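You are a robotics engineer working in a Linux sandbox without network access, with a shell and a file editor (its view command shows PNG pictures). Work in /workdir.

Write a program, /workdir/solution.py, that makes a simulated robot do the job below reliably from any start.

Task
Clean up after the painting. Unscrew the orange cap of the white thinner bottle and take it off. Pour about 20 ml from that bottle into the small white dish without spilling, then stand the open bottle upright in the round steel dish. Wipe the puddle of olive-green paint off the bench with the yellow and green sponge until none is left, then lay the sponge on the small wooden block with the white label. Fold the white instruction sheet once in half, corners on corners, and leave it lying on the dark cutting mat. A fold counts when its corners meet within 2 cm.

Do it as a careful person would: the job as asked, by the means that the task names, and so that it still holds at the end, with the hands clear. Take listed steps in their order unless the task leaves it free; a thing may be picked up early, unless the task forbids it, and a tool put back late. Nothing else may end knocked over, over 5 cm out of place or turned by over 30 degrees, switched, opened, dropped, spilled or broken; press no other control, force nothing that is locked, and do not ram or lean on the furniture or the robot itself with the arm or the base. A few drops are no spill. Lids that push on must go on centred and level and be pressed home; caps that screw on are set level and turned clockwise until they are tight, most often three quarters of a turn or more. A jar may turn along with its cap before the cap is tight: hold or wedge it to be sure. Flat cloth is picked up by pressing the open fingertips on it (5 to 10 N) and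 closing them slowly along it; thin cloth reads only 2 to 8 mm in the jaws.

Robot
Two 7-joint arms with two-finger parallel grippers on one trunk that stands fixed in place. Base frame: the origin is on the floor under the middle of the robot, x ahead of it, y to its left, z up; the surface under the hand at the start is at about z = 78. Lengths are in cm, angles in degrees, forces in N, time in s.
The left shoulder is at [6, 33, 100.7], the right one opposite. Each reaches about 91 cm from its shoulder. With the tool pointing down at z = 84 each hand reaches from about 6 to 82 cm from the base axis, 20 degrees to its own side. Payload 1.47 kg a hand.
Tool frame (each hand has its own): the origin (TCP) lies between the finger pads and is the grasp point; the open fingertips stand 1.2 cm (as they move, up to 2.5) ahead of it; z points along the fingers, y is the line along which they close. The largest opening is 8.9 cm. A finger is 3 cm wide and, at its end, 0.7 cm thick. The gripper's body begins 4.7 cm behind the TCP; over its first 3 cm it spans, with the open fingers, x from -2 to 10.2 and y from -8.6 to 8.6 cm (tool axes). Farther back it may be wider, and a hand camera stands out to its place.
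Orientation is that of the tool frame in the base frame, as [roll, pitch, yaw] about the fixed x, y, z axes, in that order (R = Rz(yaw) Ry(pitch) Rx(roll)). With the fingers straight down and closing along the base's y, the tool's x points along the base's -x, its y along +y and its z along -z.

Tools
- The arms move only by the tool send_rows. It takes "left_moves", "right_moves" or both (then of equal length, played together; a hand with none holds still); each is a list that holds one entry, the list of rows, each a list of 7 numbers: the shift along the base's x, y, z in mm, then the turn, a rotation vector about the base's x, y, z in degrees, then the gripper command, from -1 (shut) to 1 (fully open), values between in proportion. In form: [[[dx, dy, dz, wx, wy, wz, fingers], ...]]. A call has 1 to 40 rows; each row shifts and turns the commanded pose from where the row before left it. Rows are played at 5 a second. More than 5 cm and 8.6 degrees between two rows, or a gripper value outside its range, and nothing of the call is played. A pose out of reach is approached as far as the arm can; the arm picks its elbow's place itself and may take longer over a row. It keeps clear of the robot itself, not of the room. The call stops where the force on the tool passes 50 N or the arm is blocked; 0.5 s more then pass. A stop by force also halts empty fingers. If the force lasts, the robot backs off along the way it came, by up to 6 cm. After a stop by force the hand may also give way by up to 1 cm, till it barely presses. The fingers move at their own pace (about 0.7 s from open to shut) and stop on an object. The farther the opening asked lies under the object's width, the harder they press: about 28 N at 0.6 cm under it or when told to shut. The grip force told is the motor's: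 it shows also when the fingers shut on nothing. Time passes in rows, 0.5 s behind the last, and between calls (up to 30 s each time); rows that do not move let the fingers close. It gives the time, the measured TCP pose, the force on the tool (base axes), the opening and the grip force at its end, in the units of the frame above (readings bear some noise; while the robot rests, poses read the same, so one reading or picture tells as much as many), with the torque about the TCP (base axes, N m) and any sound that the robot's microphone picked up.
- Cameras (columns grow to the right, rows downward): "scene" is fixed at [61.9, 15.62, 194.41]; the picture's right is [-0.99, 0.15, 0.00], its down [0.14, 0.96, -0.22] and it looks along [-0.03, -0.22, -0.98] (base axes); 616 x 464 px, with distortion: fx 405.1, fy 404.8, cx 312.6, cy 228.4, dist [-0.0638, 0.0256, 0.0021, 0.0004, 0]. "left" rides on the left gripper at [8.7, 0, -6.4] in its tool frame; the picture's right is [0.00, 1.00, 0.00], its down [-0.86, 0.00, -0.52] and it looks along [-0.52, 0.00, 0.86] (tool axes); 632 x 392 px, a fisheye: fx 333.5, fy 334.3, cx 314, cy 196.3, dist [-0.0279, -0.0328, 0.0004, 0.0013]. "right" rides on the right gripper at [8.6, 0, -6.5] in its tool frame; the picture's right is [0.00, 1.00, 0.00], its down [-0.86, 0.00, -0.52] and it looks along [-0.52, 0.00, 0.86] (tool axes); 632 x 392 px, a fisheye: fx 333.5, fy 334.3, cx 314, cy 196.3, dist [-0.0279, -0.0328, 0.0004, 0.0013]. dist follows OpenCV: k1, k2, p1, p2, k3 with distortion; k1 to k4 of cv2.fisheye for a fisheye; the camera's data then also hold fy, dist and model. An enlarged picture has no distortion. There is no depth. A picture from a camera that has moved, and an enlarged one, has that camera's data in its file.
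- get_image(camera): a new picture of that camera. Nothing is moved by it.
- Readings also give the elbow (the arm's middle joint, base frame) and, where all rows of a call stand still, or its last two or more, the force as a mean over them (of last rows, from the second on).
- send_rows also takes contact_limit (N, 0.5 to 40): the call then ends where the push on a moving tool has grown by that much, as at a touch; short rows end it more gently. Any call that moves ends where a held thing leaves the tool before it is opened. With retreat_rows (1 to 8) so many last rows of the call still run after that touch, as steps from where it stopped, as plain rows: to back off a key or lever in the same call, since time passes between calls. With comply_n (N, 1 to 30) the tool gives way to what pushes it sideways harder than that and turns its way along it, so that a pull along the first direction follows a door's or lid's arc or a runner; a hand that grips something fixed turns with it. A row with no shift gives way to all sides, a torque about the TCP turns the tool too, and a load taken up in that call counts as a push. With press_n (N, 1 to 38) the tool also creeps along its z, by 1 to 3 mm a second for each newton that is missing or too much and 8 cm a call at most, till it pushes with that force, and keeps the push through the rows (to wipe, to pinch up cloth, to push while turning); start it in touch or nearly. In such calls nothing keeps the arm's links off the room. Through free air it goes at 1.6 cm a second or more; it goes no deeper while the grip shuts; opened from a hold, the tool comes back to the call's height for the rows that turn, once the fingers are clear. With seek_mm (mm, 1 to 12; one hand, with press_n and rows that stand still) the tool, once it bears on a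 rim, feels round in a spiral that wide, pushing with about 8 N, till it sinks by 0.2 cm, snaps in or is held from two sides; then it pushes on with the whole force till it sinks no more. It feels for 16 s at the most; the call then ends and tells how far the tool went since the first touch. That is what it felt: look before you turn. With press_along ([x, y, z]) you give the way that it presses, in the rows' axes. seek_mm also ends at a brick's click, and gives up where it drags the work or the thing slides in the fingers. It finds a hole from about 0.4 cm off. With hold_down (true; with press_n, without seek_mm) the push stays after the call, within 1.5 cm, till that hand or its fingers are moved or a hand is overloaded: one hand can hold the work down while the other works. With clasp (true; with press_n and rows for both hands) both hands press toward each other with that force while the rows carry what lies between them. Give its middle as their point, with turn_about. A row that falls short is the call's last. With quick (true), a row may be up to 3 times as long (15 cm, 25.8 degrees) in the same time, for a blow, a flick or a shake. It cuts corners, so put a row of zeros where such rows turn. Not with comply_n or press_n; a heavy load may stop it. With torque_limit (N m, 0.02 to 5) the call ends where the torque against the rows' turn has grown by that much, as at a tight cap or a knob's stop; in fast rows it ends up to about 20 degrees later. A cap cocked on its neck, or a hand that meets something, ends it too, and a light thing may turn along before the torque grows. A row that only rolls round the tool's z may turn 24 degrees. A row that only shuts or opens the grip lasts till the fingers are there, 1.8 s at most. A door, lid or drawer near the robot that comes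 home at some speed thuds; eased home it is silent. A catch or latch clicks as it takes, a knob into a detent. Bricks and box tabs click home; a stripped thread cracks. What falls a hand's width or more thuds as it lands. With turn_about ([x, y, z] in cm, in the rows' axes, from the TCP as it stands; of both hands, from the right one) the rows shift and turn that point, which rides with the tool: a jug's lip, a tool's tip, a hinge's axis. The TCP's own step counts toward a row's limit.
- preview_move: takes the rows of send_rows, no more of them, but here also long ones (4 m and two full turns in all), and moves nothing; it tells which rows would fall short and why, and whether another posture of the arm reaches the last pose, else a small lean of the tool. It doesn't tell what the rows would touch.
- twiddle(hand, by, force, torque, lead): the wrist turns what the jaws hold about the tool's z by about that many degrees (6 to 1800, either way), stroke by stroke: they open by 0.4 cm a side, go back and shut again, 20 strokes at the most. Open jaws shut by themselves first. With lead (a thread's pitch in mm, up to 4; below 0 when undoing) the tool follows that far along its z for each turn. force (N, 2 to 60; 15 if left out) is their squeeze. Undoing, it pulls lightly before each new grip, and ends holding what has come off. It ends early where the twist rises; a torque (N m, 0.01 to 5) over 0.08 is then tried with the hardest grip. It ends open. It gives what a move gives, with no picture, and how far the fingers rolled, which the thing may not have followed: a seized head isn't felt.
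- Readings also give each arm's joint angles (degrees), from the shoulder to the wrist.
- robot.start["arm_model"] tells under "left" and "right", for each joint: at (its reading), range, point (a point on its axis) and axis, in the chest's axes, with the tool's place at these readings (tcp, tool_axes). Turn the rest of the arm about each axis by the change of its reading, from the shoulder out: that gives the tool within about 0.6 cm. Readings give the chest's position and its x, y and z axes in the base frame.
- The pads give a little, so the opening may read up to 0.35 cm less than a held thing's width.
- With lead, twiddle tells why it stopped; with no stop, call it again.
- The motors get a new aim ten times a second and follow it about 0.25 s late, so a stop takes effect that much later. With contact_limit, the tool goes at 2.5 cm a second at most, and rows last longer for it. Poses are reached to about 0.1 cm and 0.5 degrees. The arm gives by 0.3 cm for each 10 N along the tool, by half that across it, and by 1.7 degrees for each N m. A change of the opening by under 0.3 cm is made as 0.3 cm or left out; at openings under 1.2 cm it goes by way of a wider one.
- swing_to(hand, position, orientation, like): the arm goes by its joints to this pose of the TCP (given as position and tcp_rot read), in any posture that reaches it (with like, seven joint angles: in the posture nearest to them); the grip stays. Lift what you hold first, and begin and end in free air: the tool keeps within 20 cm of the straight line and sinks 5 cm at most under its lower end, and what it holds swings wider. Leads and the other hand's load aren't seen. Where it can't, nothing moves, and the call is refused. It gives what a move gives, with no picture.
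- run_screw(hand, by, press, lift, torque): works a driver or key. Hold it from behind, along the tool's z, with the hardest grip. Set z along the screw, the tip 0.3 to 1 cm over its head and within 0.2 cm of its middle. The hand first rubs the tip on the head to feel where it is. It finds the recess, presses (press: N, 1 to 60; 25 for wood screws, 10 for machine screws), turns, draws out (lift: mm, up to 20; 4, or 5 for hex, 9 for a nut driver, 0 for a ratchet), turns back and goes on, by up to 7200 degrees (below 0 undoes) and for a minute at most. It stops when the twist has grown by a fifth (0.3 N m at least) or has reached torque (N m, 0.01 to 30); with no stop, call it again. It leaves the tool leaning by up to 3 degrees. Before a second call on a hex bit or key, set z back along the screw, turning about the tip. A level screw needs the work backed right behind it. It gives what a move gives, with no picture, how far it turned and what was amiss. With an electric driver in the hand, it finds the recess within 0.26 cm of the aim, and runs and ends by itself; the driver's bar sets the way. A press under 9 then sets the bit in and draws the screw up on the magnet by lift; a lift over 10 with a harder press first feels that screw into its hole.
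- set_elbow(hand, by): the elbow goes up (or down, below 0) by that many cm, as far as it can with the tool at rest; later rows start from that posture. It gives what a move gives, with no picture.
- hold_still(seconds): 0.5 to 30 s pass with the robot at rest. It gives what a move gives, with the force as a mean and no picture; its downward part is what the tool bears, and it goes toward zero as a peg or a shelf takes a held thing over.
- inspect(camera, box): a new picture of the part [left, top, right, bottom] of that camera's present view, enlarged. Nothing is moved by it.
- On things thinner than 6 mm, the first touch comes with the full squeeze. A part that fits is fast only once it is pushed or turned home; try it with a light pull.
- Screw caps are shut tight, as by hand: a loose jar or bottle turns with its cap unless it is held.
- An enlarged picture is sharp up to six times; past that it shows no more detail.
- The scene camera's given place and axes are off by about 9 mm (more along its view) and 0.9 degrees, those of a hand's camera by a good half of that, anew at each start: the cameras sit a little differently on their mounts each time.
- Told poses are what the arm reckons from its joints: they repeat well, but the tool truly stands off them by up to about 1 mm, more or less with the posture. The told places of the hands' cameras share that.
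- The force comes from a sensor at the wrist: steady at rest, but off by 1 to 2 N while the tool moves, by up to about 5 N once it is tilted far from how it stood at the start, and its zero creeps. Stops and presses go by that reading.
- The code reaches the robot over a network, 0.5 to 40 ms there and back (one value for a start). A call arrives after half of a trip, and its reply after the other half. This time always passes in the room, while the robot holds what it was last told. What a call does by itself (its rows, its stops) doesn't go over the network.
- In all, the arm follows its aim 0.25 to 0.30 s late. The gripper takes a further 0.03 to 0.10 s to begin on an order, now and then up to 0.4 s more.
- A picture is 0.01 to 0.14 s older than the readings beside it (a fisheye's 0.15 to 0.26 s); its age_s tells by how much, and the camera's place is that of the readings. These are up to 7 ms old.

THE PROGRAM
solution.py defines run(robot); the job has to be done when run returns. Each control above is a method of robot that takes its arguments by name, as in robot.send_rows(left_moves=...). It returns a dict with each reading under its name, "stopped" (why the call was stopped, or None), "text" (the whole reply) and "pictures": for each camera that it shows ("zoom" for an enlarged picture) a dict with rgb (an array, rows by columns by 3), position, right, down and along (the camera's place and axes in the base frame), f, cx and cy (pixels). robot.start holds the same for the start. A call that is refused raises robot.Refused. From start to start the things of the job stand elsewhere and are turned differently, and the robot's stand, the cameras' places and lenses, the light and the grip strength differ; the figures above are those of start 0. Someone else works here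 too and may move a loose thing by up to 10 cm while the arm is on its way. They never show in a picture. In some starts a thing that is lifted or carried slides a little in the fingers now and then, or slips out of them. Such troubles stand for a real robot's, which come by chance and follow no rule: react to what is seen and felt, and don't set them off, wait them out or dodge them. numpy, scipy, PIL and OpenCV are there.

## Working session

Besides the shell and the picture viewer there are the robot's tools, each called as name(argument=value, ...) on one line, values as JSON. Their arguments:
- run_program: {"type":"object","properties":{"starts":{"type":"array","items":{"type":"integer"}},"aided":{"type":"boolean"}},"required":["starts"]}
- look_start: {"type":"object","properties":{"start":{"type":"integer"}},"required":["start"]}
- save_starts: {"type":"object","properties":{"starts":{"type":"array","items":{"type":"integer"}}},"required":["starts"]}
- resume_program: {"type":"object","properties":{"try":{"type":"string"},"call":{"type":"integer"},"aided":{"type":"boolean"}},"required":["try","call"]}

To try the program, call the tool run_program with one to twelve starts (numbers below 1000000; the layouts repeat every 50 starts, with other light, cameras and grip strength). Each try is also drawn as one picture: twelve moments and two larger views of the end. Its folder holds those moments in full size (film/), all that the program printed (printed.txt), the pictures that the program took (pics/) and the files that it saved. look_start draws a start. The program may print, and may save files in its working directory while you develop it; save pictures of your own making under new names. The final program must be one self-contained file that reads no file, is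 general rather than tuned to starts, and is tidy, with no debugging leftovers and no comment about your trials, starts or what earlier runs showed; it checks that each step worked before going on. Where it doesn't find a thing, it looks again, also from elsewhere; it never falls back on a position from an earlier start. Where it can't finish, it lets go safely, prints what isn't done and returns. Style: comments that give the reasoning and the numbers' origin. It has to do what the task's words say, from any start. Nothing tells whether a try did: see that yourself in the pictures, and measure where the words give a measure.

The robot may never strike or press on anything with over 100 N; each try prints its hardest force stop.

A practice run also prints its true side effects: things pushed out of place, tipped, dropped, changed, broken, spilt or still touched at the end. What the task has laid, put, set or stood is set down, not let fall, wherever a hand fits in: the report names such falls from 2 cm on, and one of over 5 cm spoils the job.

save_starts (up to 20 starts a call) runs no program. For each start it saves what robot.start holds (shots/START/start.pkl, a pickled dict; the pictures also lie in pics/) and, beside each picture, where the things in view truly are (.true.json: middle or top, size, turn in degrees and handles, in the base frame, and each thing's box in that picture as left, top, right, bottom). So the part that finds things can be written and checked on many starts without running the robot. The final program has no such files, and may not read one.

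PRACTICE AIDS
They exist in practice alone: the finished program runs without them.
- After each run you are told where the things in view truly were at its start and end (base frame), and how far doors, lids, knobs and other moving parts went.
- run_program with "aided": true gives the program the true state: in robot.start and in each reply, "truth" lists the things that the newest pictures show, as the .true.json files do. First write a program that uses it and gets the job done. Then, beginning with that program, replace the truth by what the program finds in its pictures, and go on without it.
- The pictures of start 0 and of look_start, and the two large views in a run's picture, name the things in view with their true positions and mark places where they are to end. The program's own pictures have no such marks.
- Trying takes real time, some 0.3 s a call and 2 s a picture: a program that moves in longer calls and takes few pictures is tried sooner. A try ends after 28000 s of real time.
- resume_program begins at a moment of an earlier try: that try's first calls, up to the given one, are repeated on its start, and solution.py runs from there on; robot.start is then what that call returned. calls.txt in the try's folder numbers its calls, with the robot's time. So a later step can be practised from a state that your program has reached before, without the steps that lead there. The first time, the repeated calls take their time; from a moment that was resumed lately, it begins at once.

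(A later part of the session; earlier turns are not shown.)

run_program(starts=[15041,15045,15038,15004,15026,15023,15028,15005,15008,15049,15017,15033])

```text
start 15041: the program ran to its end; ended at 737 s after 363 calls; force stops 0; side effects: none; picture: runs/068_start15041/film.png
truly, at the start (base frame, cm): thinner bottle middle [48.9, -32.2, 83.8], turned 11.0 degrees; white mixing dish middle [45.3, -3.6, 79.1], turned 87.0 degrees; dish top [47.5, 26.0, 79.4], turned -90.0 degrees; sponge middle [34.5, 32.0, 79.6]; wooden display base middle [29.7, -45.1, 78.9], turned -91.0 degrees; instruction sheet middle [65.7, 2.5, 78.3], its own corners [[50.2, 11.8, 78.0], [51.7, -8.9, 78.0], [81.1, -6.8, 78.3], [79.6, 13.9, 78.4]], 100% lying open; cutting mat top [75.3, 3.8, 78.3], turned -90.0 degrees; thinner cap middle [48.9, -32.2, 89.2], turned 11.0 degrees; timer dial middle [57.5, -33.5, 82.8], turned to 0.0 degrees (shut 0.0, open 355.0); kitchen timer middle [57.5, -33.5, 79.7], turned -90.0 degrees; steel parts dish middle [47.5, 26.0, 80.1], turned -90.0 degrees; black computer mouse middle [63.0, -21.9, 80.1], turned -87.0 degrees; right mouse button middle [65.6, -23.5, 81.0], turned to -0.0 degrees (shut 0.0, open 2.0); left mouse button middle [65.3, -20.0, 81.0], turned to -0.0 degrees (shut 0.0, open 2.0)
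truly, at the end (base frame, cm): thinner bottle middle [47.3, 26.0, 85.2], turned -88.0 degrees; white mixing dish middle [44.8, -3.8, 79.1], turned 88.0 degrees; dish top [47.5, 26.0, 79.4], turned -90.0 degrees; sponge middle [30.0, -45.1, 81.3]; wooden display base middle [29.7, -45.1, 78.9], turned -91.0 degrees; instruction sheet middle [71.9, 0.5, 78.6], its own corners [[78.3, 11.3, 78.4], [79.5, -9.5, 78.4], [79.6, -9.6, 78.3], [78.6, 11.2, 78.3]], 51% lying open; cutting mat top [75.3, 3.8, 78.3], turned -90.0 degrees; thinner cap middle [40.2, 45.8, 78.7], turned -64.0 degrees; timer dial middle [57.5, -33.5, 82.8], turned to 0.0 degrees (shut 0.0, open 355.0); wooden stirrer middle [55.7, 60.5, 78.1], turned -88.0 degrees; tweezer leg middle [53.7, -65.9, 78.4], turned to -0.0 degrees (shut 0.0, open 6.0); steel tweezers middle [54.3, -66.7, 78.4], turned -90.0 degrees; pencil middle [60.0, -57.5, 78.4], turned -2.0 degrees; steel parts dish middle [47.5, 26.0, 80.1], turned -90.0 degrees; kitchen timer middle [57.5, -33.5, 79.7], turned -90.0 degrees; yellow paint brush middle [59.2, 59.0, 78.2], turned -96.0 degrees
truly, parts that move: timer dial turns from 0 (shut) to 355 (open) degrees: 0 at the start, 0 to 0 on the way, 0 at the end; right mouse button turns from 0 (shut) to 2 (open) degrees: -0 at the start, -0 to -0 on the way, -0 at the end; left mouse button turns from 0 (shut) to 2 (open) degrees: -0 at the start, -0 to -0 on the way, -0 at the end; lamp head turns from -25 (shut) to 45 (open) degrees: 0 at the start, 0 to 0 on the way, 0 at the end; scroll wheel turns from 0 (shut) to 360 (open) degrees: 0 at the start, 0 to 0 on the way, 0 at the end; tweezer leg turns from 0 (shut) to 6 (open) degrees: -0 at the start, -0 to -0 on the way,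 -0 at the end; nipper handle turns from 0 (shut) to 18 (open) degrees: -0 at the start, -0 to -0 on the way, -0 at the end
By its level, the white dish holds 19.2 ml.
The job is done.

start 15045: the program ran to its end; ended at 714 s after 377 calls; force stops 0; side effects: none; picture: runs/068_start15045/film.png
truly, at the start (base frame, cm): thinner bottle middle [36.9, -33.4, 83.8], turned -166.0 degrees; white mixing dish middle [40.0, -5.7, 79.1], turned 170.0 degrees; dish top [40.7, 21.6, 79.4], turned 165.0 degrees; sponge middle [43.3, 39.4, 79.6]; wooden display base middle [24.1, -10.9, 78.9], turned 179.0 degrees; instruction sheet middle [60.7, 2.5, 78.3], its own corners [[45.2, 11.8, 78.0], [46.7, -8.9, 78.0], [76.1, -6.8, 78.3], [74.6, 13.9, 78.4]], 100% lying open; cutting mat top [70.3, 3.8, 78.3], turned -90.0 degrees; thinner cap middle [36.9, -33.4, 89.2], turned -166.0 degrees; steel parts dish middle [40.7, 21.6, 80.1], turned 165.0 degrees; timer dial middle [52.5, -33.5, 82.8], turned to 0.0 degrees (shut 0.0, open 355.0); black computer mouse middle [58.0, -21.9, 80.1], turned -87.0 degrees; left mouse button middle [60.3, -20.0, 81.0], turned to -0.0 degrees (shut 0.0, open 2.0); kitchen timer middle [52.5, -33.5, 79.7], turned -90.0 degrees; right mouse button middle [60.6, -23.5, 81.0], turned to -0.0 degrees (shut 0.0, open 2.0); narrow sprue middle [64.8, 25.7, 78.7], turned -90.0 degrees
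truly, at the end (base frame, cm): thinner bottle middle [40.8, 21.3, 85.2], turned 83.0 degrees; white mixing dish middle [39.7, -6.0, 79.1], turned 173.0 degrees; dish top [40.7, 21.6, 79.4], turned 165.0 degrees; sponge middle [24.2, -10.9, 81.3]; wooden display base middle [24.1, -10.9, 78.9], turned 179.0 degrees; instruction sheet middle [70.0, 0.2, 78.5], its own corners [[76.5, 11.0, 78.4], [77.8, -9.7, 78.6], [77.9, -9.7, 78.3], [76.6, 11.0, 78.4]], 51% lying open; cutting mat top [70.3, 3.8, 78.3], turned -90.0 degrees; thinner cap middle [34.2, 50.2, 78.7], turned 137.0 degrees; timer dial middle [52.5, -33.5, 82.8], turned to 0.0 degrees (shut 0.0, open 355.0); wooden stirrer middle [50.7, 60.5, 78.1], turned -88.0 degrees; lamp head middle [69.0, 46.8, 117.3], turned to 0.0 degrees (shut -25.0, open 45.0); tweezer leg middle [48.7, -65.9, 78.4], turned to -0.0 degrees (shut 0.0, open 6.0); pencil middle [55.0, -57.5, 78.4], turned -2.0 degrees; steel tweezers middle [49.3, -66.7, 78.4], turned -90.0 degrees; yellow paint brush middle [54.2, 59.1, 78.2], turned -96.0 degrees; kitchen timer middle [52.5, -33.5, 79.7], turned -90.0 degrees
truly, parts that move: timer dial turns from 0 (shut) to 355 (open) degrees: 0 at the start, 0 to 0 on the way, 0 at the end; left mouse button turns from 0 (shut) to 2 (open) degrees: -0 at the start, -0 to -0 on the way, -0 at the end; right mouse button turns from 0 (shut) to 2 (open) degrees: -0 at the start, -0 to -0 on the way, -0 at the end; lamp head turns from -25 (shut) to 45 (open) degrees: 0 at the start, 0 to 0 on the way, 0 at the end; scroll wheel turns from 0 (shut) to 360 (open) degrees: 0 at the start, 0 to 0 on the way, 0 at the end; tweezer leg turns from 0 (shut) to 6 (open) degrees: -0 at the start, -0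 to -0 on the way, -0 at the end; nipper handle turns from 0 (shut) to 18 (open) degrees: -0 at the start, -0 to -0 on the way, -0 at the end
By its level, the white dish holds 21.9 ml.
The job is done.

start 15038: the program ran to its end; ended at 704 s after 359 calls; force stops 0; side effects: none; picture: runs/068_start15038/film.png
truly, at the start (base frame, cm): thinner bottle middle [47.8, -27.1, 83.8], turned 87.0 degrees; white mixing dish middle [41.6, -8.6, 79.1], turned -1.0 degrees; dish top [48.5, 37.9, 79.4], turned 0.0 degrees; sponge middle [27.3, 26.0, 79.6]; wooden display base middle [32.7, -38.8, 78.9], turned -7.0 degrees; instruction sheet middle [65.7, -2.5, 78.3], its own corners [[50.2, 6.8, 78.0], [51.7, -13.9, 78.0], [81.1, -11.8, 78.3], [79.6, 8.9, 78.4]], 100% lying open; cutting mat top [75.3, -1.2, 78.3], turned -90.0 degrees; thinner cap middle [47.8, -27.1, 89.2], turned 87.0 degrees; timer dial middle [57.5, -38.5, 82.8], turned to 0.0 degrees (shut 0.0, open 355.0); kitchen timer middle [57.5, -38.5, 79.7], turned -90.0 degrees; black computer mouse middle [63.0, -26.9, 80.1], turned -87.0 degrees; left mouse button middle [65.3, -25.0, 81.0], turned to -0.0 degrees (shut 0.0, open 2.0); right mouse button middle [65.6, -28.5, 81.0], turned to -0.0 degrees (shut 0.0, open 2.0)
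truly, at the end (base frame, cm): thinner bottle middle [48.0, 37.8, 85.2], turned -10.0 degrees; white mixing dish middle [41.6, -8.6, 79.1], turned -1.0 degrees; dish top [48.5, 37.9, 79.4], turned 0.0 degrees; sponge middle [32.7, -38.4, 81.3]; wooden display base middle [32.7, -38.8, 78.9], turned -7.0 degrees; instruction sheet middle [73.6, -4.5, 78.6], its own corners [[79.7, 6.5, 78.7], [81.7, -14.1, 78.9], [81.8, -14.2, 78.3], [79.9, 6.5, 78.4]], 52% lying open; cutting mat top [75.3, -1.2, 78.3], turned -90.0 degrees; thinner cap middle [36.6, 47.4, 78.7], turned 10.0 degrees; steel parts dish middle [48.5, 37.9, 80.1], turned 0.0 degrees; timer dial middle [57.5, -38.5, 82.8], turned to 0.0 degrees (shut 0.0, open 355.0); wooden stirrer middle [55.7, 55.5, 78.1], turned -88.0 degrees; kitchen timer middle [57.5, -38.5, 79.7], turned -90.0 degrees; yellow paint brush middle [59.2, 54.0, 78.2], turned -96.0 degrees; pencil middle [60.0, -62.5, 78.4], turned -2.0 degrees; tweezer leg middle [53.7, -70.9, 78.4], turned to -0.0 degrees (shut 0.0, open 6.0); steel tweezers middle [54.3, -71.7, 78.4], turned -90.0 degrees
truly, parts that move: timer dial turns from 0 (shut) to 355 (open) degrees: 0 at the start, 0 to 0 on the way, 0 at the end; left mouse button turns from 0 (shut) to 2 (open) degrees: -0 at the start, -0 to -0 on the way, -0 at the end; right mouse button turns from 0 (shut) to 2 (open) degrees: -0 at the start, -0 to -0 on the way, -0 at the end; lamp head turns from -25 (shut) to 45 (open) degrees: 0 at the start, 0 to 0 on the way, 0 at the end; scroll wheel turns from 0 (shut) to 360 (open) degrees: 0 at the start, 0 to 0 on the way, 0 at the end; tweezer leg turns from 0 (shut) to 6 (open) degrees: -0 at the start, -0 to -0 on the way, -0 at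 the end; nipper handle turns from 0 (shut) to 18 (open) degrees: -0 at the start, -0 to -0 on the way, -0 at the end
By its level, the white dish holds 20.2 ml.
The job is done.

start 15004: the program ran to its end; ended at 666 s after 336 calls; force stops 0; side effects: none; picture: runs/068_start15004/film.png
truly, at the start (base frame, cm): thinner bottle middle [46.5, -40.8, 83.8], turned 33.0 degrees; white mixing dish middle [44.9, -31.3, 79.1], turned 138.0 degrees; dish top [42.9, 20.2, 79.4], turned 77.0 degrees; sponge middle [46.4, 34.7, 79.6]; wooden display base middle [41.0, -14.9, 78.9], turned 40.0 degrees; instruction sheet middle [65.7, -2.5, 78.3], its own corners [[50.2, 6.8, 78.0], [51.7, -13.9, 78.0], [81.1, -11.8, 78.3], [79.6, 8.9, 78.4]], 100% lying open; cutting mat top [75.3, -1.2, 78.3], turned -90.0 degrees; steel parts dish middle [42.9, 20.2, 80.1], turned 77.0 degrees; curved black tubing middle [65.0, 13.8, 78.4]; thinner cap middle [46.5, -40.8, 89.2], turned 33.0 degrees; narrow sprue middle [69.8, 20.7, 78.7], turned -90.0 degrees; black rubber tyre middle [78.7, 12.2, 79.0]; lamp head middle [74.0, 41.8, 117.3], turned to 0.0 degrees (shut -25.0, open 45.0); timer dial middle [57.5, -38.5, 82.8], turned to 0.0 degrees (shut 0.0, open 355.0); long black tubing middle [83.2, 8.4, 78.4]; short sprue middle [84.5, 16.4, 78.7], turned -90.0 degrees
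truly, at the end (base frame, cm): thinner bottle middle [42.8, 20.0, 85.2], turned -54.0 degrees; white mixing dish middle [44.9, -31.3, 79.1], turned 138.0 degrees; dish top [42.9, 20.2, 79.4], turned 77.0 degrees; sponge middle [40.8, -15.0, 81.3]; wooden display base middle [41.0, -14.9, 78.9], turned 40.0 degrees; instruction sheet middle [72.4, -5.0, 78.5], its own corners [[78.8, 5.7, 78.4], [80.1, -15.0, 78.4], [80.5, -14.7, 78.3], [78.8, 6.0, 78.3]], 52% lying open; cutting mat top [75.3, -1.2, 78.3], turned -90.0 degrees; thinner cap middle [46.5, 51.3, 78.7], turned -11.0 degrees; timer dial middle [57.5, -38.5, 82.8], turned to 0.0 degrees (shut 0.0, open 355.0); wooden stirrer middle [55.7, 55.5, 78.1], turned -88.0 degrees; kitchen timer middle [57.5, -38.5, 79.7], turned -90.0 degrees; yellow paint brush middle [59.2, 54.0, 78.2], turned -96.0 degrees; pencil middle [60.0, -62.5, 78.4], turned -2.0 degrees; tweezer leg middle [53.7, -70.9, 78.4], turned to -0.0 degrees (shut 0.0, open 6.0); steel tweezers middle [54.3, -71.7, 78.4], turned -90.0 degrees; lamp head middle [74.0, 41.8, 117.3], turned to 0.0 degrees (shut -25.0, open 45.0)
truly, parts that move: lamp head turns from -25 (shut) to 45 (open) degrees: 0 at the start, 0 to 0 on the way, 0 at the end; timer dial turns from 0 (shut) to 355 (open) degrees: 0 at the start, 0 to 0 on the way, 0 at the end; left mouse button turns from 0 (shut) to 2 (open) degrees: -0 at the start, -0 to -0 on the way, -0 at the end; right mouse button turns from 0 (shut) to 2 (open) degrees: -0 at the start, -0 to -0 on the way, -0 at the end; scroll wheel turns from 0 (shut) to 360 (open) degrees: 0 at the start, 0 to 0 on the way, 0 at the end; tweezer leg turns from 0 (shut) to 6 (open) degrees: -0 at the start,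 -0 to -0 on the way, -0 at the end; nipper handle turns from 0 (shut) to 18 (open) degrees: -0 at the start, -0 to -0 on the way, -0 at the end
By its level, the white dish holds 20.8 ml.
The job is done.

start 15026: the program ran to its end; ended at 627 s after 315 calls; force stops 0; side effects: none; picture: runs/068_start15026/film.png
truly, at the start (base frame, cm): thinner bottle middle [41.5, -42.8, 83.8], turned 113.0 degrees; white mixing dish middle [40.2, -24.9, 79.1], turned 25.0 degrees; dish top [26.9, 35.3, 79.4], turned -103.0 degrees; sponge middle [32.6, 13.3, 79.6]; wooden display base middle [28.4, -12.2, 78.9], turned 0.0 degrees; instruction sheet middle [60.7, -2.5, 78.3], its own corners [[45.2, 6.8, 78.0], [46.7, -13.9, 78.0], [76.1, -11.8, 78.3], [74.6, 8.9, 78.4]], 100% lying open; cutting mat top [70.3, -1.2, 78.3], turned -90.0 degrees; thinner cap middle [41.5, -42.8, 89.2], turned 113.0 degrees; timer dial middle [52.5, -38.5, 82.8], turned to 0.0 degrees (shut 0.0, open 355.0); kitchen timer middle [52.5, -38.5, 79.7], turned -90.0 degrees; right mouse button middle [60.6, -28.5, 81.0], turned to -0.0 degrees (shut 0.0, open 2.0); black computer mouse middle [58.0, -26.9, 80.1], turned -87.0 degrees; left mouse button middle [60.3, -25.0, 81.0], turned to -0.0 degrees (shut 0.0, open 2.0); curved black tubing middle [60.0, 13.9, 78.4]; pencil middle [55.0, -62.5, 78.4], turned -2.0 degrees; nipper handle middle [70.9, -26.9, 78.7], turned to -0.0 degrees (shut 0.0, open 18.0)
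truly, at the end (base frame, cm): thinner bottle middle [26.5, 35.6, 85.2], turned 53.0 degrees; white mixing dish middle [40.2, -24.9, 79.1], turned 25.0 degrees; dish top [26.9, 35.3, 79.4], turned -103.0 degrees; sponge middle [27.8, -13.7, 81.3]; wooden display base middle [28.1, -13.6, 78.9], turned -6.0 degrees; instruction sheet middle [68.0, -4.4, 78.7], its own corners [[74.2, 6.5, 78.7], [75.8, -14.3, 78.4], [75.9, -14.3, 78.3], [74.4, 6.4, 78.4]], 52% lying open; cutting mat top [70.3, -1.2, 78.3], turned -90.0 degrees; thinner cap middle [40.0, 45.2, 78.7], turned 53.0 degrees; steel parts dish middle [26.9, 35.3, 80.1], turned -103.0 degrees; timer dial middle [52.5, -38.5, 82.8], turned to 0.0 degrees (shut 0.0, open 355.0); wooden stirrer middle [50.7, 55.5, 78.1], turned -88.0 degrees; kitchen timer middle [52.5, -38.5, 79.7], turned -90.0 degrees; yellow paint brush middle [54.2, 54.1, 78.2], turned -96.0 degrees; lamp head middle [69.0, 41.8, 117.3], turned to 0.0 degrees (shut -25.0, open 45.0); pencil middle [55.0, -62.5, 78.4], turned -2.0 degrees; blue paint brush middle [58.1, 56.5, 78.3], turned -85.0 degrees
truly, parts that move: timer dial turns from 0 (shut) to 355 (open) degrees: 0 at the start, 0 to 0 on the way, 0 at the end; right mouse button turns from 0 (shut) to 2 (open) degrees: -0 at the start, -0 to -0 on the way, -0 at the end; left mouse button turns from 0 (shut) to 2 (open) degrees: -0 at the start, -0 to -0 on the way, -0 at the end; nipper handle turns from 0 (shut) to 18 (open) degrees: -0 at the start, -0 to -0 on the way, -0 at the end; lamp head turns from -25 (shut) to 45 (open) degrees: 0 at the start, 0 to 0 on the way, 0 at the end; scroll wheel turns from 0 (shut) to 360 (open) degrees: 0 at the start, 0 to 0 on the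 way, 0 at the end; tweezer leg turns from 0 (shut) to 6 (open) degrees: -0 at the start, -0 to -0 on the way, -0 at the end
By its level, the white dish holds 19.4 ml.
The job is done.

start 15023: the program ran to its end; ended at 671 s after 335 calls; force stops 0; side effects: none; picture: runs/068_start15023/film.png
truly, at the start (base frame, cm): thinner bottle middle [47.0, -38.7, 83.8], turned 4.0 degrees; white mixing dish middle [42.1, -4.1, 79.1], turned 78.0 degrees; dish top [48.2, 22.0, 79.4], turned 114.0 degrees; sponge middle [27.4, 36.1, 79.6]; wooden display base middle [29.0, -30.9, 78.9], turned 9.0 degrees; instruction sheet middle [65.7, 2.5, 78.3], its own corners [[50.2, 11.8, 78.0], [51.7, -8.9, 78.0], [81.1, -6.8, 78.3], [79.6, 13.9, 78.4]], 100% lying open; cutting mat top [75.3, 3.8, 78.3], turned -90.0 degrees; thinner cap middle [47.0, -38.7, 89.2], turned 4.0 degrees; steel parts dish middle [48.2, 22.0, 80.1], turned 114.0 degrees; timer dial middle [57.5, -33.5, 82.8], turned to 0.0 degrees (shut 0.0, open 355.0); kitchen timer middle [57.5, -33.5, 79.7], turned -90.0 degrees; black computer mouse middle [63.0, -21.9, 80.1], turned -87.0 degrees; right mouse button middle [65.6, -23.5, 81.0], turned to -0.0 degrees (shut 0.0, open 2.0); left mouse button middle [65.3, -20.0, 81.0], turned to -0.0 degrees (shut 0.0, open 2.0)
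truly, at the end (base frame, cm): thinner bottle middle [48.0, 21.8, 85.2], turned -91.0 degrees; white mixing dish middle [42.1, -4.1, 79.1], turned 78.0 degrees; sponge middle [28.9, -30.8, 81.3]; wooden display base middle [29.0, -30.9, 78.9], turned 9.0 degrees; instruction sheet middle [73.1, 0.9, 78.5], its own corners [[79.5, 11.9, 78.4], [81.1, -8.8, 78.4], [80.9, -9.0, 78.3], [79.5, 11.8, 78.4]], 52% lying open; cutting mat top [75.3, 3.8, 78.3], turned -90.0 degrees; thinner cap middle [40.3, 44.8, 78.7], turned -57.0 degrees; timer dial middle [57.5, -33.5, 82.8], turned to 0.0 degrees (shut 0.0, open 355.0); wooden stirrer middle [55.7, 60.5, 78.1], turned -88.0 degrees; tweezer leg middle [53.7, -65.9, 78.4], turned to -0.0 degrees (shut 0.0, open 6.0); steel tweezers middle [54.3, -66.7, 78.4], turned -90.0 degrees; pencil middle [60.0, -57.5, 78.4], turned -2.0 degrees; yellow paint brush middle [59.2, 59.0, 78.2], turned -96.0 degrees; kitchen timer middle [57.5, -33.5, 79.7], turned -90.0 degrees; steel parts dish middle [48.2, 22.0, 80.1], turned 114.0 degrees; blue paint brush middle [63.1, 61.5, 78.3], turned -85.0 degrees
truly, parts that move: timer dial turns from 0 (shut) to 355 (open) degrees: 0 at the start, 0 to 0 on the way, 0 at the end; right mouse button turns from 0 (shut) to 2 (open) degrees: -0 at the start, -0 to -0 on the way, -0 at the end; left mouse button turns from 0 (shut) to 2 (open) degrees: -0 at the start, -0 to -0 on the way, -0 at the end; scroll wheel turns from 0 (shut) to 360 (open) degrees: 0 at the start, 0 to 0 on the way, 0 at the end; tweezer leg turns from 0 (shut) to 6 (open) degrees: -0 at the start, -0 to -0 on the way, -0 at the end; nipper handle turns from 0 (shut) to 18 (open) degrees: -0 at the start, -0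 to -0 on the way, -0 at the end; lamp head turns from -25 (shut) to 45 (open) degrees: 0 at the start, 0 to 0 on the way, 0 at the end
By its level, the white dish holds 19.4 ml.
The job is done.

start 15028: the program ran to its end; ended at 591 s after 304 calls; force stops 0; side effects: none; picture: runs/068_start15028/film.png
truly, at the start (base frame, cm): thinner bottle middle [39.9, -24.5, 83.8], turned -21.0 degrees; white mixing dish middle [39.2, -7.0, 79.1], turned 148.0 degrees; dish top [33.1, 36.4, 79.4], turned 53.0 degrees; sponge middle [36.4, 20.6, 79.6]; wooden display base middle [27.1, -37.8, 78.9], turned 86.0 degrees; instruction sheet middle [60.7, 2.5, 78.3], its own corners [[45.2, 11.8, 78.0], [46.7, -8.9, 78.0], [76.1, -6.8, 78.3], [74.6, 13.9, 78.4]], 100% lying open; cutting mat top [70.3, 3.8, 78.3], turned -90.0 degrees; thinner cap middle [39.9, -24.5, 89.2], turned -21.0 degrees; timer dial middle [52.5, -33.5, 82.8], turned to 0.0 degrees (shut 0.0, open 355.0); kitchen timer middle [52.5, -33.5, 79.7], turned -90.0 degrees; black computer mouse middle [58.0, -21.9, 80.1], turned -87.0 degrees; right mouse button middle [60.6, -23.5, 81.0], turned to -0.0 degrees (shut 0.0, open 2.0); left mouse button middle [60.3, -20.0, 81.0], turned to -0.0 degrees (shut 0.0, open 2.0); curved black tubing middle [60.0, 18.8, 78.4]; blue sprue nippers middle [70.9, -18.1, 78.7], turned -90.0 degrees; nipper handle middle [70.9, -21.9, 78.7], turned to -0.0 degrees (shut 0.0, open 18.0)
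truly, at the end (base frame, cm): thinner bottle middle [32.9, 36.6, 85.2], turned -134.0 degrees; white mixing dish middle [39.2, -7.0, 79.1], turned 148.0 degrees; dish top [33.1, 36.4, 79.4], turned 53.0 degrees; sponge middle [27.2, -37.8, 81.3]; wooden display base middle [27.1, -37.8, 78.9], turned 86.0 degrees; instruction sheet middle [66.8, 0.5, 78.7], its own corners [[73.0, 11.5, 78.5], [74.8, -9.3, 78.4], [74.9, -9.3, 78.3], [73.2, 11.5, 78.4]], 52% lying open; cutting mat top [70.3, 3.8, 78.3], turned -90.0 degrees; thinner cap middle [43.0, 47.9, 78.7], turned -126.0 degrees; steel parts dish middle [33.1, 36.4, 80.1], turned 53.0 degrees; timer dial middle [52.5, -33.5, 82.8], turned to 0.0 degrees (shut 0.0, open 355.0); wooden stirrer middle [50.7, 60.5, 78.1], turned -88.0 degrees; lamp head middle [69.0, 46.8, 117.3], turned to 0.0 degrees (shut -25.0, open 45.0); tweezer leg middle [48.7, -65.9, 78.4], turned to -0.0 degrees (shut 0.0, open 6.0); pencil middle [55.0, -57.5, 78.4], turned -2.0 degrees; steel tweezers middle [49.3, -66.7, 78.4], turned -90.0 degrees; yellow paint brush middle [54.2, 59.0, 78.2], turned -96.0 degrees
truly, parts that move: timer dial turns from 0 (shut) to 355 (open) degrees: 0 at the start, 0 to 0 on the way, 0 at the end; right mouse button turns from 0 (shut) to 2 (open) degrees: -0 at the start, -0 to -0 on the way, -0 at the end; left mouse button turns from 0 (shut) to 2 (open) degrees: -0 at the start, -0 to -0 on the way, -0 at the end; nipper handle turns from 0 (shut) to 18 (open) degrees: -0 at the start, -0 to -0 on the way, -0 at the end; lamp head turns from -25 (shut) to 45 (open) degrees: 0 at the start, 0 to 0 on the way, 0 at the end; scroll wheel turns from 0 (shut) to 360 (open) degrees: 0 at the start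, 0 to 0 on the way, 0 at the end; tweezer leg turns from 0 (shut) to 6 (open) degrees: -0 at the start, -0 to -0 on the way, -0 at the end
By its level, the white dish holds 19.2 ml.
The job is done.

start 15005: the program ran to its end; ended at 622 s after 328 calls; force stops 0; side effects: none; picture: runs/068_start15005/film.png
truly, at the start (base frame, cm): thinner bottle middle [27.8, -22.7, 83.8], turned 92.0 degrees; white mixing dish middle [36.0, -1.1, 79.1], turned 173.0 degrees; dish top [31.8, 30.0, 79.4], turned 130.0 degrees; sponge middle [39.1, 43.1, 79.6]; wooden display base middle [32.7, -37.3, 78.9], turned 39.0 degrees; instruction sheet middle [65.7, 7.5, 78.3], its own corners [[50.2, 16.8, 78.0], [51.7, -3.9, 78.0], [81.1, -1.8, 78.3], [79.6, 18.9, 78.4]], 100% lying open; cutting mat top [75.3, 8.8, 78.3], turned -90.0 degrees; thinner cap middle [27.8, -22.7, 89.2], turned 92.0 degrees; steel parts dish middle [31.8, 30.0, 80.1], turned 130.0 degrees; timer dial middle [57.5, -28.5, 82.8], turned to 0.0 degrees (shut 0.0, open 355.0); kitchen timer middle [57.5, -28.5, 79.7], turned -90.0 degrees; black computer mouse middle [63.0, -16.9, 80.1], turned -87.0 degrees; left mouse button middle [65.3, -15.0, 81.0], turned to -0.0 degrees (shut 0.0, open 2.0); right mouse button middle [65.6, -18.5, 81.0], turned to -0.0 degrees (shut 0.0, open 2.0)
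truly, at the end (base frame, cm): thinner bottle middle [31.8, 30.0, 85.2], turned -35.0 degrees; white mixing dish middle [36.0, -1.1, 79.1], turned 173.0 degrees; sponge middle [32.8, -37.4, 81.3]; wooden display base middle [32.7, -37.3, 78.9], turned 39.0 degrees; instruction sheet middle [72.2, 5.4, 78.7], its own corners [[78.5, 16.2, 78.6], [80.0, -4.5, 78.4], [80.1, -4.4, 78.3], [78.5, 16.4, 78.4]], 52% lying open; cutting mat top [75.3, 8.8, 78.3], turned -90.0 degrees; thinner cap middle [52.9, 46.8, 78.7], turned -13.0 degrees; steel parts dish middle [31.8, 30.0, 80.1], turned 130.0 degrees; tweezer leg middle [53.7, -60.9, 78.4], turned to -0.0 degrees (shut 0.0, open 6.0); steel tweezers middle [54.3, -61.7, 78.4], turned -90.0 degrees; pencil middle [60.0, -52.5, 78.4], turned -2.0 degrees; wooden stirrer middle [55.7, 65.5, 78.1], turned -88.0 degrees; timer dial middle [57.5, -28.5, 82.8], turned to 0.0 degrees (shut 0.0, open 355.0); lamp head middle [74.0, 51.8, 117.3], turned to 0.0 degrees (shut -25.0, open 45.0); yellow paint brush middle [59.2, 64.1, 78.2], turned -96.0 degrees; kitchen timer middle [57.5, -28.5, 79.7], turned -90.0 degrees
truly, parts that move: timer dial turns from 0 (shut) to 355 (open) degrees: 0 at the start, 0 to 0 on the way, 0 at the end; left mouse button turns from 0 (shut) to 2 (open) degrees: -0 at the start, -0 to -0 on the way, -0 at the end; right mouse button turns from 0 (shut) to 2 (open) degrees: -0 at the start, -0 to -0 on the way, -0 at the end; lamp head turns from -25 (shut) to 45 (open) degrees: 0 at the start, 0 to 0 on the way, 0 at the end; scroll wheel turns from 0 (shut) to 360 (open) degrees: 0 at the start, 0 to 0 on the way, 0 at the end; tweezer leg turns from 0 (shut) to 6 (open) degrees: -0 at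 the start, -0 to -0 on the way, -0 at the end; nipper handle turns from 0 (shut) to 18 (open) degrees: -0 at the start, -0 to -0 on the way, -0 at the end
By its level, the white dish holds 21.6 ml.
The job is done.

start 15008: the program ran to its end; ended at 636 s after 328 calls; force stops 0; side effects: none; picture: runs/068_start15008/film.png
truly, at the start (base frame, cm): thinner bottle middle [42.2, -21.5, 83.8], turned 107.0 degrees; white mixing dish middle [26.6, -2.2, 79.1], turned -116.0 degrees; dish top [43.6, 46.4, 79.4], turned 150.0 degrees; sponge middle [27.2, 19.8, 79.6]; wooden display base middle [40.6, -3.0, 78.9], turned -106.0 degrees; instruction sheet middle [65.7, 7.5, 78.3], its own corners [[50.2, 16.8, 78.0], [51.7, -3.9, 78.0], [81.1, -1.8, 78.3], [79.6, 18.9, 78.4]], 100% lying open; cutting mat top [75.3, 8.8, 78.3], turned -90.0 degrees; thinner cap middle [42.2, -21.5, 89.2], turned 107.0 degrees; timer dial middle [57.5, -28.5, 82.8], turned to 0.0 degrees (shut 0.0, open 355.0); steel parts dish middle [43.6, 46.4, 80.1], turned 150.0 degrees; kitchen timer middle [57.5, -28.5, 79.7], turned -90.0 degrees; narrow sprue middle [69.8, 30.7, 78.7], turned -90.0 degrees; black computer mouse middle [63.0, -16.9, 80.1], turned -87.0 degrees; left mouse button middle [65.3, -15.0, 81.0], turned to -0.0 degrees (shut 0.0, open 2.0); right mouse button middle [65.6, -18.5, 81.0], turned to -0.0 degrees (shut 0.0, open 2.0)
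truly, at the end (base frame, cm): thinner bottle middle [43.2, 46.4, 85.2], turned 6.0 degrees; white mixing dish middle [26.6, -2.2, 79.1], turned -116.0 degrees; dish top [43.6, 46.4, 79.4], turned 150.0 degrees; sponge middle [40.8, -2.8, 81.3]; wooden display base middle [40.6, -3.0, 78.9], turned -106.0 degrees; instruction sheet middle [72.2, 5.5, 78.5], its own corners [[78.4, 16.5, 78.4], [80.2, -4.2, 78.4], [80.2, -4.3, 78.3], [78.5, 16.4, 78.3]], 52% lying open; cutting mat top [75.3, 8.8, 78.3], turned -90.0 degrees; steel parts dish middle [43.6, 46.4, 80.1], turned 150.0 degrees; thinner cap middle [32.7, 38.0, 78.7], turned 2.0 degrees; tweezer leg middle [53.7, -60.9, 78.4], turned to -0.0 degrees (shut 0.0, open 6.0); steel tweezers middle [54.3, -61.7, 78.4], turned -90.0 degrees; pencil middle [60.0, -52.5, 78.4], turned -2.0 degrees; wooden stirrer middle [55.7, 65.5, 78.1], turned -88.0 degrees; timer dial middle [57.5, -28.5, 82.8], turned to 0.0 degrees (shut 0.0, open 355.0); lamp head middle [74.0, 51.8, 117.3], turned to 0.0 degrees (shut -25.0, open 45.0); yellow paint brush middle [59.2, 64.1, 78.2], turned -96.0 degrees
truly, parts that move: timer dial turns from 0 (shut) to 355 (open) degrees: 0 at the start, 0 to 0 on the way, 0 at the end; left mouse button turns from 0 (shut) to 2 (open) degrees: -0 at the start, -0 to -0 on the way, -0 at the end; right mouse button turns from 0 (shut) to 2 (open) degrees: -0 at the start, -0 to -0 on the way, -0 at the end; lamp head turns from -25 (shut) to 45 (open) degrees: 0 at the start, 0 to 0 on the way, 0 at the end; scroll wheel turns from 0 (shut) to 360 (open) degrees: 0 at the start, 0 to 0 on the way, 0 at the end; tweezer leg turns from 0 (shut) to 6 (open) degrees: -0 at the start, -0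 to -0 on the way, -0 at the end; nipper handle turns from 0 (shut) to 18 (open) degrees: -0 at the start, -0 to -0 on the way, -0 at the end
By its level, the white dish holds 19.7 ml.
The job is done.

start 15049: the program ran to its end; ended at 641 s after 332 calls; force stops 0; side effects: none; picture: runs/068_start15049/film.png
truly, at the start (base frame, cm): thinner bottle middle [43.8, -32.7, 83.8], turned 160.0 degrees; white mixing dish middle [34.4, -10.8, 79.1], turned -134.0 degrees; dish top [47.5, 25.6, 79.4], turned 180.0 degrees; sponge middle [34.3, 41.1, 79.6]; wooden display base middle [28.7, -45.7, 78.9], turned -171.0 degrees; instruction sheet middle [65.7, -2.5, 78.3], its own corners [[50.2, 6.8, 78.0], [51.7, -13.9, 78.0], [81.1, -11.8, 78.3], [79.6, 8.9, 78.4]], 100% lying open; cutting mat top [75.3, -1.2, 78.3], turned -90.0 degrees; thinner cap middle [43.8, -32.7, 89.2], turned 160.0 degrees; timer dial middle [57.5, -38.5, 82.8], turned to 0.0 degrees (shut 0.0, open 355.0); kitchen timer middle [57.5, -38.5, 79.7], turned -90.0 degrees; black computer mouse middle [63.0, -26.9, 80.1], turned -87.0 degrees; right mouse button middle [65.6, -28.5, 81.0], turned to -0.0 degrees (shut 0.0, open 2.0); left mouse button middle [65.3, -25.0, 81.0], turned to -0.0 degrees (shut 0.0, open 2.0); nipper handle middle [75.9, -26.9, 78.7], turned to -0.0 degrees (shut 0.0, open 18.0); blue sprue nippers middle [75.9, -23.1, 78.7], turned -90.0 degrees; pencil middle [60.0, -62.5, 78.4], turned -2.0 degrees
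truly, at the end (base frame, cm): thinner bottle middle [47.2, 25.6, 85.2], turned 61.0 degrees; white mixing dish middle [34.4, -10.8, 79.1], turned -134.0 degrees; sponge middle [28.8, -45.6, 81.3]; wooden display base middle [28.7, -45.7, 78.9], turned -171.0 degrees; instruction sheet middle [71.8, -4.2, 78.6], its own corners [[78.0, 6.7, 78.7], [79.8, -14.0, 78.4], [79.9, -14.0, 78.3], [78.2, 6.7, 78.4]], 52% lying open; cutting mat top [75.3, -1.2, 78.3], turned -90.0 degrees; thinner cap middle [47.7, 45.0, 78.7], turned 86.0 degrees; timer dial middle [57.5, -38.5, 82.8], turned to 0.0 degrees (shut 0.0, open 355.0); wooden stirrer middle [55.7, 55.5, 78.1], turned -88.0 degrees; kitchen timer middle [57.5, -38.5, 79.7], turned -90.0 degrees; yellow paint brush middle [59.2, 54.1, 78.2], turned -96.0 degrees; steel parts dish middle [47.5, 25.6, 80.1], turned 180.0 degrees; pencil middle [60.0, -62.5, 78.4], turned -2.0 degrees; tweezer leg middle [53.7, -70.9, 78.4], turned to -0.0 degrees (shut 0.0, open 6.0); steel tweezers middle [54.3, -71.7, 78.4], turned -90.0 degrees; blue paint brush middle [63.1, 56.5, 78.3], turned -85.0 degrees
truly, parts that move: timer dial turns from 0 (shut) to 355 (open) degrees: 0 at the start, 0 to 0 on the way, 0 at the end; right mouse button turns from 0 (shut) to 2 (open) degrees: -0 at the start, -0 to -0 on the way, -0 at the end; left mouse button turns from 0 (shut) to 2 (open) degrees: -0 at the start, -0 to -0 on the way, -0 at the end; nipper handle turns from 0 (shut) to 18 (open) degrees: -0 at the start, -0 to -0 on the way, -0 at the end; scroll wheel turns from 0 (shut) to 360 (open) degrees: 0 at the start, 0 to 0 on the way, 0 at the end; tweezer leg turns from 0 (shut) to 6 (open) degrees: -0 at the start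, -0 to -0 on the way, -0 at the end
By its level, the white dish holds 20.2 ml.
The job is done.

start 15017: the program ran to its end; ended at 593 s after 304 calls; force stops 0; side effects: none; picture: runs/068_start15017/film.png
truly, at the start (base frame, cm): thinner bottle middle [31.5, -2.2, 83.8], turned -104.0 degrees; white mixing dish middle [41.1, -11.1, 79.1], turned 46.0 degrees; dish top [45.5, 46.5, 79.4], turned -151.0 degrees; sponge middle [33.4, 20.2, 79.6]; wooden display base middle [38.7, -43.8, 78.9], turned -168.0 degrees; instruction sheet middle [65.7, 2.5, 78.3], its own corners [[50.2, 11.8, 78.0], [51.7, -8.9, 78.0], [81.1, -6.8, 78.3], [79.6, 13.9, 78.4]], 100% lying open; cutting mat top [75.3, 3.8, 78.3], turned -90.0 degrees; thinner cap middle [31.5, -2.2, 89.2], turned -104.0 degrees; timer dial middle [57.5, -33.5, 82.8], turned to 0.0 degrees (shut 0.0, open 355.0); black computer mouse middle [63.0, -21.9, 80.1], turned -87.0 degrees; left mouse button middle [65.3, -20.0, 81.0], turned to -0.0 degrees (shut 0.0, open 2.0); right mouse button middle [65.6, -23.5, 81.0], turned to -0.0 degrees (shut 0.0, open 2.0); kitchen timer middle [57.5, -33.5, 79.7], turned -90.0 degrees; lamp head middle [74.0, 46.8, 117.3], turned to 0.0 degrees (shut -25.0, open 45.0); blue sprue nippers middle [75.9, -18.1, 78.7], turned -90.0 degrees; steel parts dish middle [45.5, 46.5, 80.1], turned -151.0 degrees
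truly, at the end (base frame, cm): thinner bottle middle [45.1, 46.8, 85.2], turned 165.0 degrees; white mixing dish middle [41.1, -11.1, 79.1], turned 46.0 degrees; dish top [45.5, 46.5, 79.4], turned -151.0 degrees; sponge middle [38.6, -43.6, 81.3]; wooden display base middle [38.7, -43.8, 78.9], turned -168.0 degrees; instruction sheet middle [71.7, 0.5, 78.6], its own corners [[78.0, 11.4, 78.6], [79.5, -9.4, 78.4], [79.6, -9.4, 78.3], [78.2, 11.3, 78.4]], 52% lying open; cutting mat top [75.3, 3.8, 78.3], turned -90.0 degrees; steel parts dish middle [45.5, 46.5, 80.1], turned -151.0 degrees; thinner cap middle [39.1, 34.5, 78.7], turned 139.0 degrees; timer dial middle [57.5, -33.5, 82.8], turned to 0.0 degrees (shut 0.0, open 355.0); wooden stirrer middle [55.7, 60.5, 78.1], turned -88.0 degrees; tweezer leg middle [53.7, -65.9, 78.4], turned to -0.0 degrees (shut 0.0, open 6.0); steel tweezers middle [54.3, -66.7, 78.4], turned -90.0 degrees; pencil middle [60.0, -57.5, 78.4], turned -2.0 degrees; yellow paint brush middle [59.2, 59.0, 78.2], turned -96.0 degrees; kitchen timer middle [57.5, -33.5, 79.7], turned -90.0 degrees
truly, parts that move: timer dial turns from 0 (shut) to 355 (open) degrees: 0 at the start, 0 to 0 on the way, 0 at the end; left mouse button turns from 0 (shut) to 2 (open) degrees: -0 at the start, -0 to -0 on the way, -0 at the end; right mouse button turns from 0 (shut) to 2 (open) degrees: -0 at the start, -0 to -0 on the way, -0 at the end; lamp head turns from -25 (shut) to 45 (open) degrees: 0 at the start, 0 to 0 on the way, 0 at the end; nipper handle turns from 0 (shut) to 18 (open) degrees: -0 at the start, -0 to -0 on the way, -0 at the end; scroll wheel turns from 0 (shut) to 360 (open) degrees: 0 at the start, 0 to 0 on the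 way, 0 at the end; tweezer leg turns from 0 (shut) to 6 (open) degrees: -0 at the start, -0 to -0 on the way, -0 at the end
By its level, the white dish holds 21.0 ml.
The job is done.

start 15033: the program ran to its end; ended at 651 s after 319 calls; force stops 0; side effects: none; picture: runs/068_start15033/film.png
truly, at the start (base frame, cm): thinner bottle middle [51.6, -49.4, 83.8], turned 138.0 degrees; white mixing dish middle [46.0, -11.6, 79.1], turned -19.0 degrees; dish top [41.9, 34.8, 79.4], turned -165.0 degrees; sponge middle [36.1, 20.4, 79.6]; wooden display base middle [34.2, -47.9, 78.9], turned -149.0 degrees; instruction sheet middle [70.7, -2.5, 78.3], its own corners [[55.2, 6.8, 78.0], [56.7, -13.9, 78.0], [86.1, -11.8, 78.3], [84.6, 8.9, 78.4]], 100% lying open; cutting mat top [80.3, -1.2, 78.3], turned -90.0 degrees; thinner cap middle [51.6, -49.4, 89.2], turned 138.0 degrees; tweezer leg middle [58.7, -70.9, 78.4], turned to -0.0 degrees (shut 0.0, open 6.0); steel tweezers middle [59.3, -71.7, 78.4], turned -90.0 degrees
truly, at the end (base frame, cm): thinner bottle middle [41.5, 35.0, 85.2], turned 67.0 degrees; white mixing dish middle [46.0, -11.6, 79.1], turned -19.0 degrees; dish top [41.9, 34.8, 79.4], turned -165.0 degrees; sponge middle [34.0, -47.8, 81.3]; wooden display base middle [34.2, -47.9, 78.9], turned -149.0 degrees; instruction sheet middle [74.6, -4.4, 78.6], its own corners [[80.9, 6.5, 78.5], [82.5, -14.2, 78.4], [82.5, -14.3, 78.3], [81.1, 6.4, 78.3]], 52% lying open; cutting mat top [80.3, -1.2, 78.3], turned -90.0 degrees; thinner cap middle [39.7, 51.2, 78.7], turned 95.0 degrees; steel parts dish middle [41.9, 34.8, 80.1], turned -165.0 degrees; timer dial middle [62.5, -38.5, 82.8], turned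 to 0.0 degrees (shut 0.0, open 355.0); wooden stirrer middle [60.7, 55.5, 78.1], turned -88.0 degrees; kitchen timer middle [62.5, -38.5, 79.7], turned -90.0 degrees; yellow paint brush middle [64.2, 54.0, 78.2], turned -96.0 degrees; tweezer leg middle [58.7, -70.9, 78.4], turned to -0.0 degrees (shut 0.0, open 6.0); steel tweezers middle [59.3, -71.7, 78.4], turned -90.0 degrees; pencil middle [65.0, -62.5, 78.4], turned -2.0 degrees
truly, parts that move: tweezer leg turns from 0 (shut) to 6 (open) degrees: -0 at the start, -0 to -0 on the way, -0 at the end; timer dial turns from 0 (shut) to 355 (open) degrees: 0 at the start, 0 to 0 on the way, 0 at the end; lamp head turns from -25 (shut) to 45 (open) degrees: 0 at the start, 0 to 0 on the way, 0 at the end; left mouse button turns from 0 (shut) to 2 (open) degrees: -0 at the start, -0 to -0 on the way, -0 at the end; right mouse button turns from 0 (shut) to 2 (open) degrees: -0 at the start, -0 to -0 on the way, -0 at the end; scroll wheel turns from 0 (shut) to 360 (open) degrees: 0 at the start, 0 to 0 on the way, 0 at the end; nipper handle turns from 0 (shut) to 18 (open) degrees: -0 at the start, -0 to -0 on the way, -0 at the end
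By its level, the white dish holds 20.2 ml.
The job is done.
```

```bash
cd /workdir && cat tmp/endcheck.py && cmp solution.py tmp/solution_068.py && python tmp/endcheck.py 068_start15041 068_start15045 068_start15038 068_start15004 068_start15026 068_start15023 && cp tmp/m.png tmp/m1.png && python tmp/endcheck.py 068_start15028 068_start15005 068_start15008 068_start15049 068_start15017 068_start15033 && cp tmp/m.png tmp/m2.png; ls runs/068_start15026 runs/068_start15026/film
```

```text
"""First and last scene frame of each try, cropped round the working area; and the last paint picture."""
import sys,glob,json,numpy as np
from PIL import Image,ImageDraw
runs=sys.argv[1:]
W=Image.new('RGB',(5*380,((len(runs)+4)//5)*760))
for i,r in enumerate(runs):
    d=f'/workdir/runs/{r}'; cam=json.load(open(d+'/pics/000_scene.json'))
    zs=sorted(glob.glob(d+'/pics/*_zoom.png'))
    fs=sorted(glob.glob(d+'/film/*.png')); im=Image.open(fs[-1]).convert('RGB')
    p=np.array([44,-3,78.])-cam['position']; l=[p@np.array(cam[k]) for k in('right','down','along')]
    s=400/Image.open(d+'/pics/000_scene.png').size[1]; w=Image.open(d+'/pics/000_scene.png').size[0]
    u=(l[0]/l[2]*cam['f']+cam['cx']-w/2)*s+320; v=(l[1]/l[2]*cam['f']+cam['cy'])*s; h=36/l[2]*cam['f']*s
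    c=im.crop((int(u-h),int(v-h),int(u+h),int(v+h))).resize((378,378),Image.LANCZOS); ImageDraw.Draw(c).text((4,4),r,fill='yellow')
    x,y=380*(i%5),760*(i//5); W.paste(c,(x,y)); W.paste(Image.open(zs[-1]).convert('RGB').resize((378,378),Image.LANCZOS),(x,y+380))
W.save('/workdir/tmp/m.png')
runs/068_start15026:
calls.txt
film
film.png
pics
printed.txt
solution.py

runs/068_start15026/film:
00_0s.png
01_29s.png
02_60s.png
03_82s.png
04_135s.png
05_169s.png
06_213s.png
07_268s.png
08_339s.png
09_423s.png
10_523s.png
11_627s.png
```

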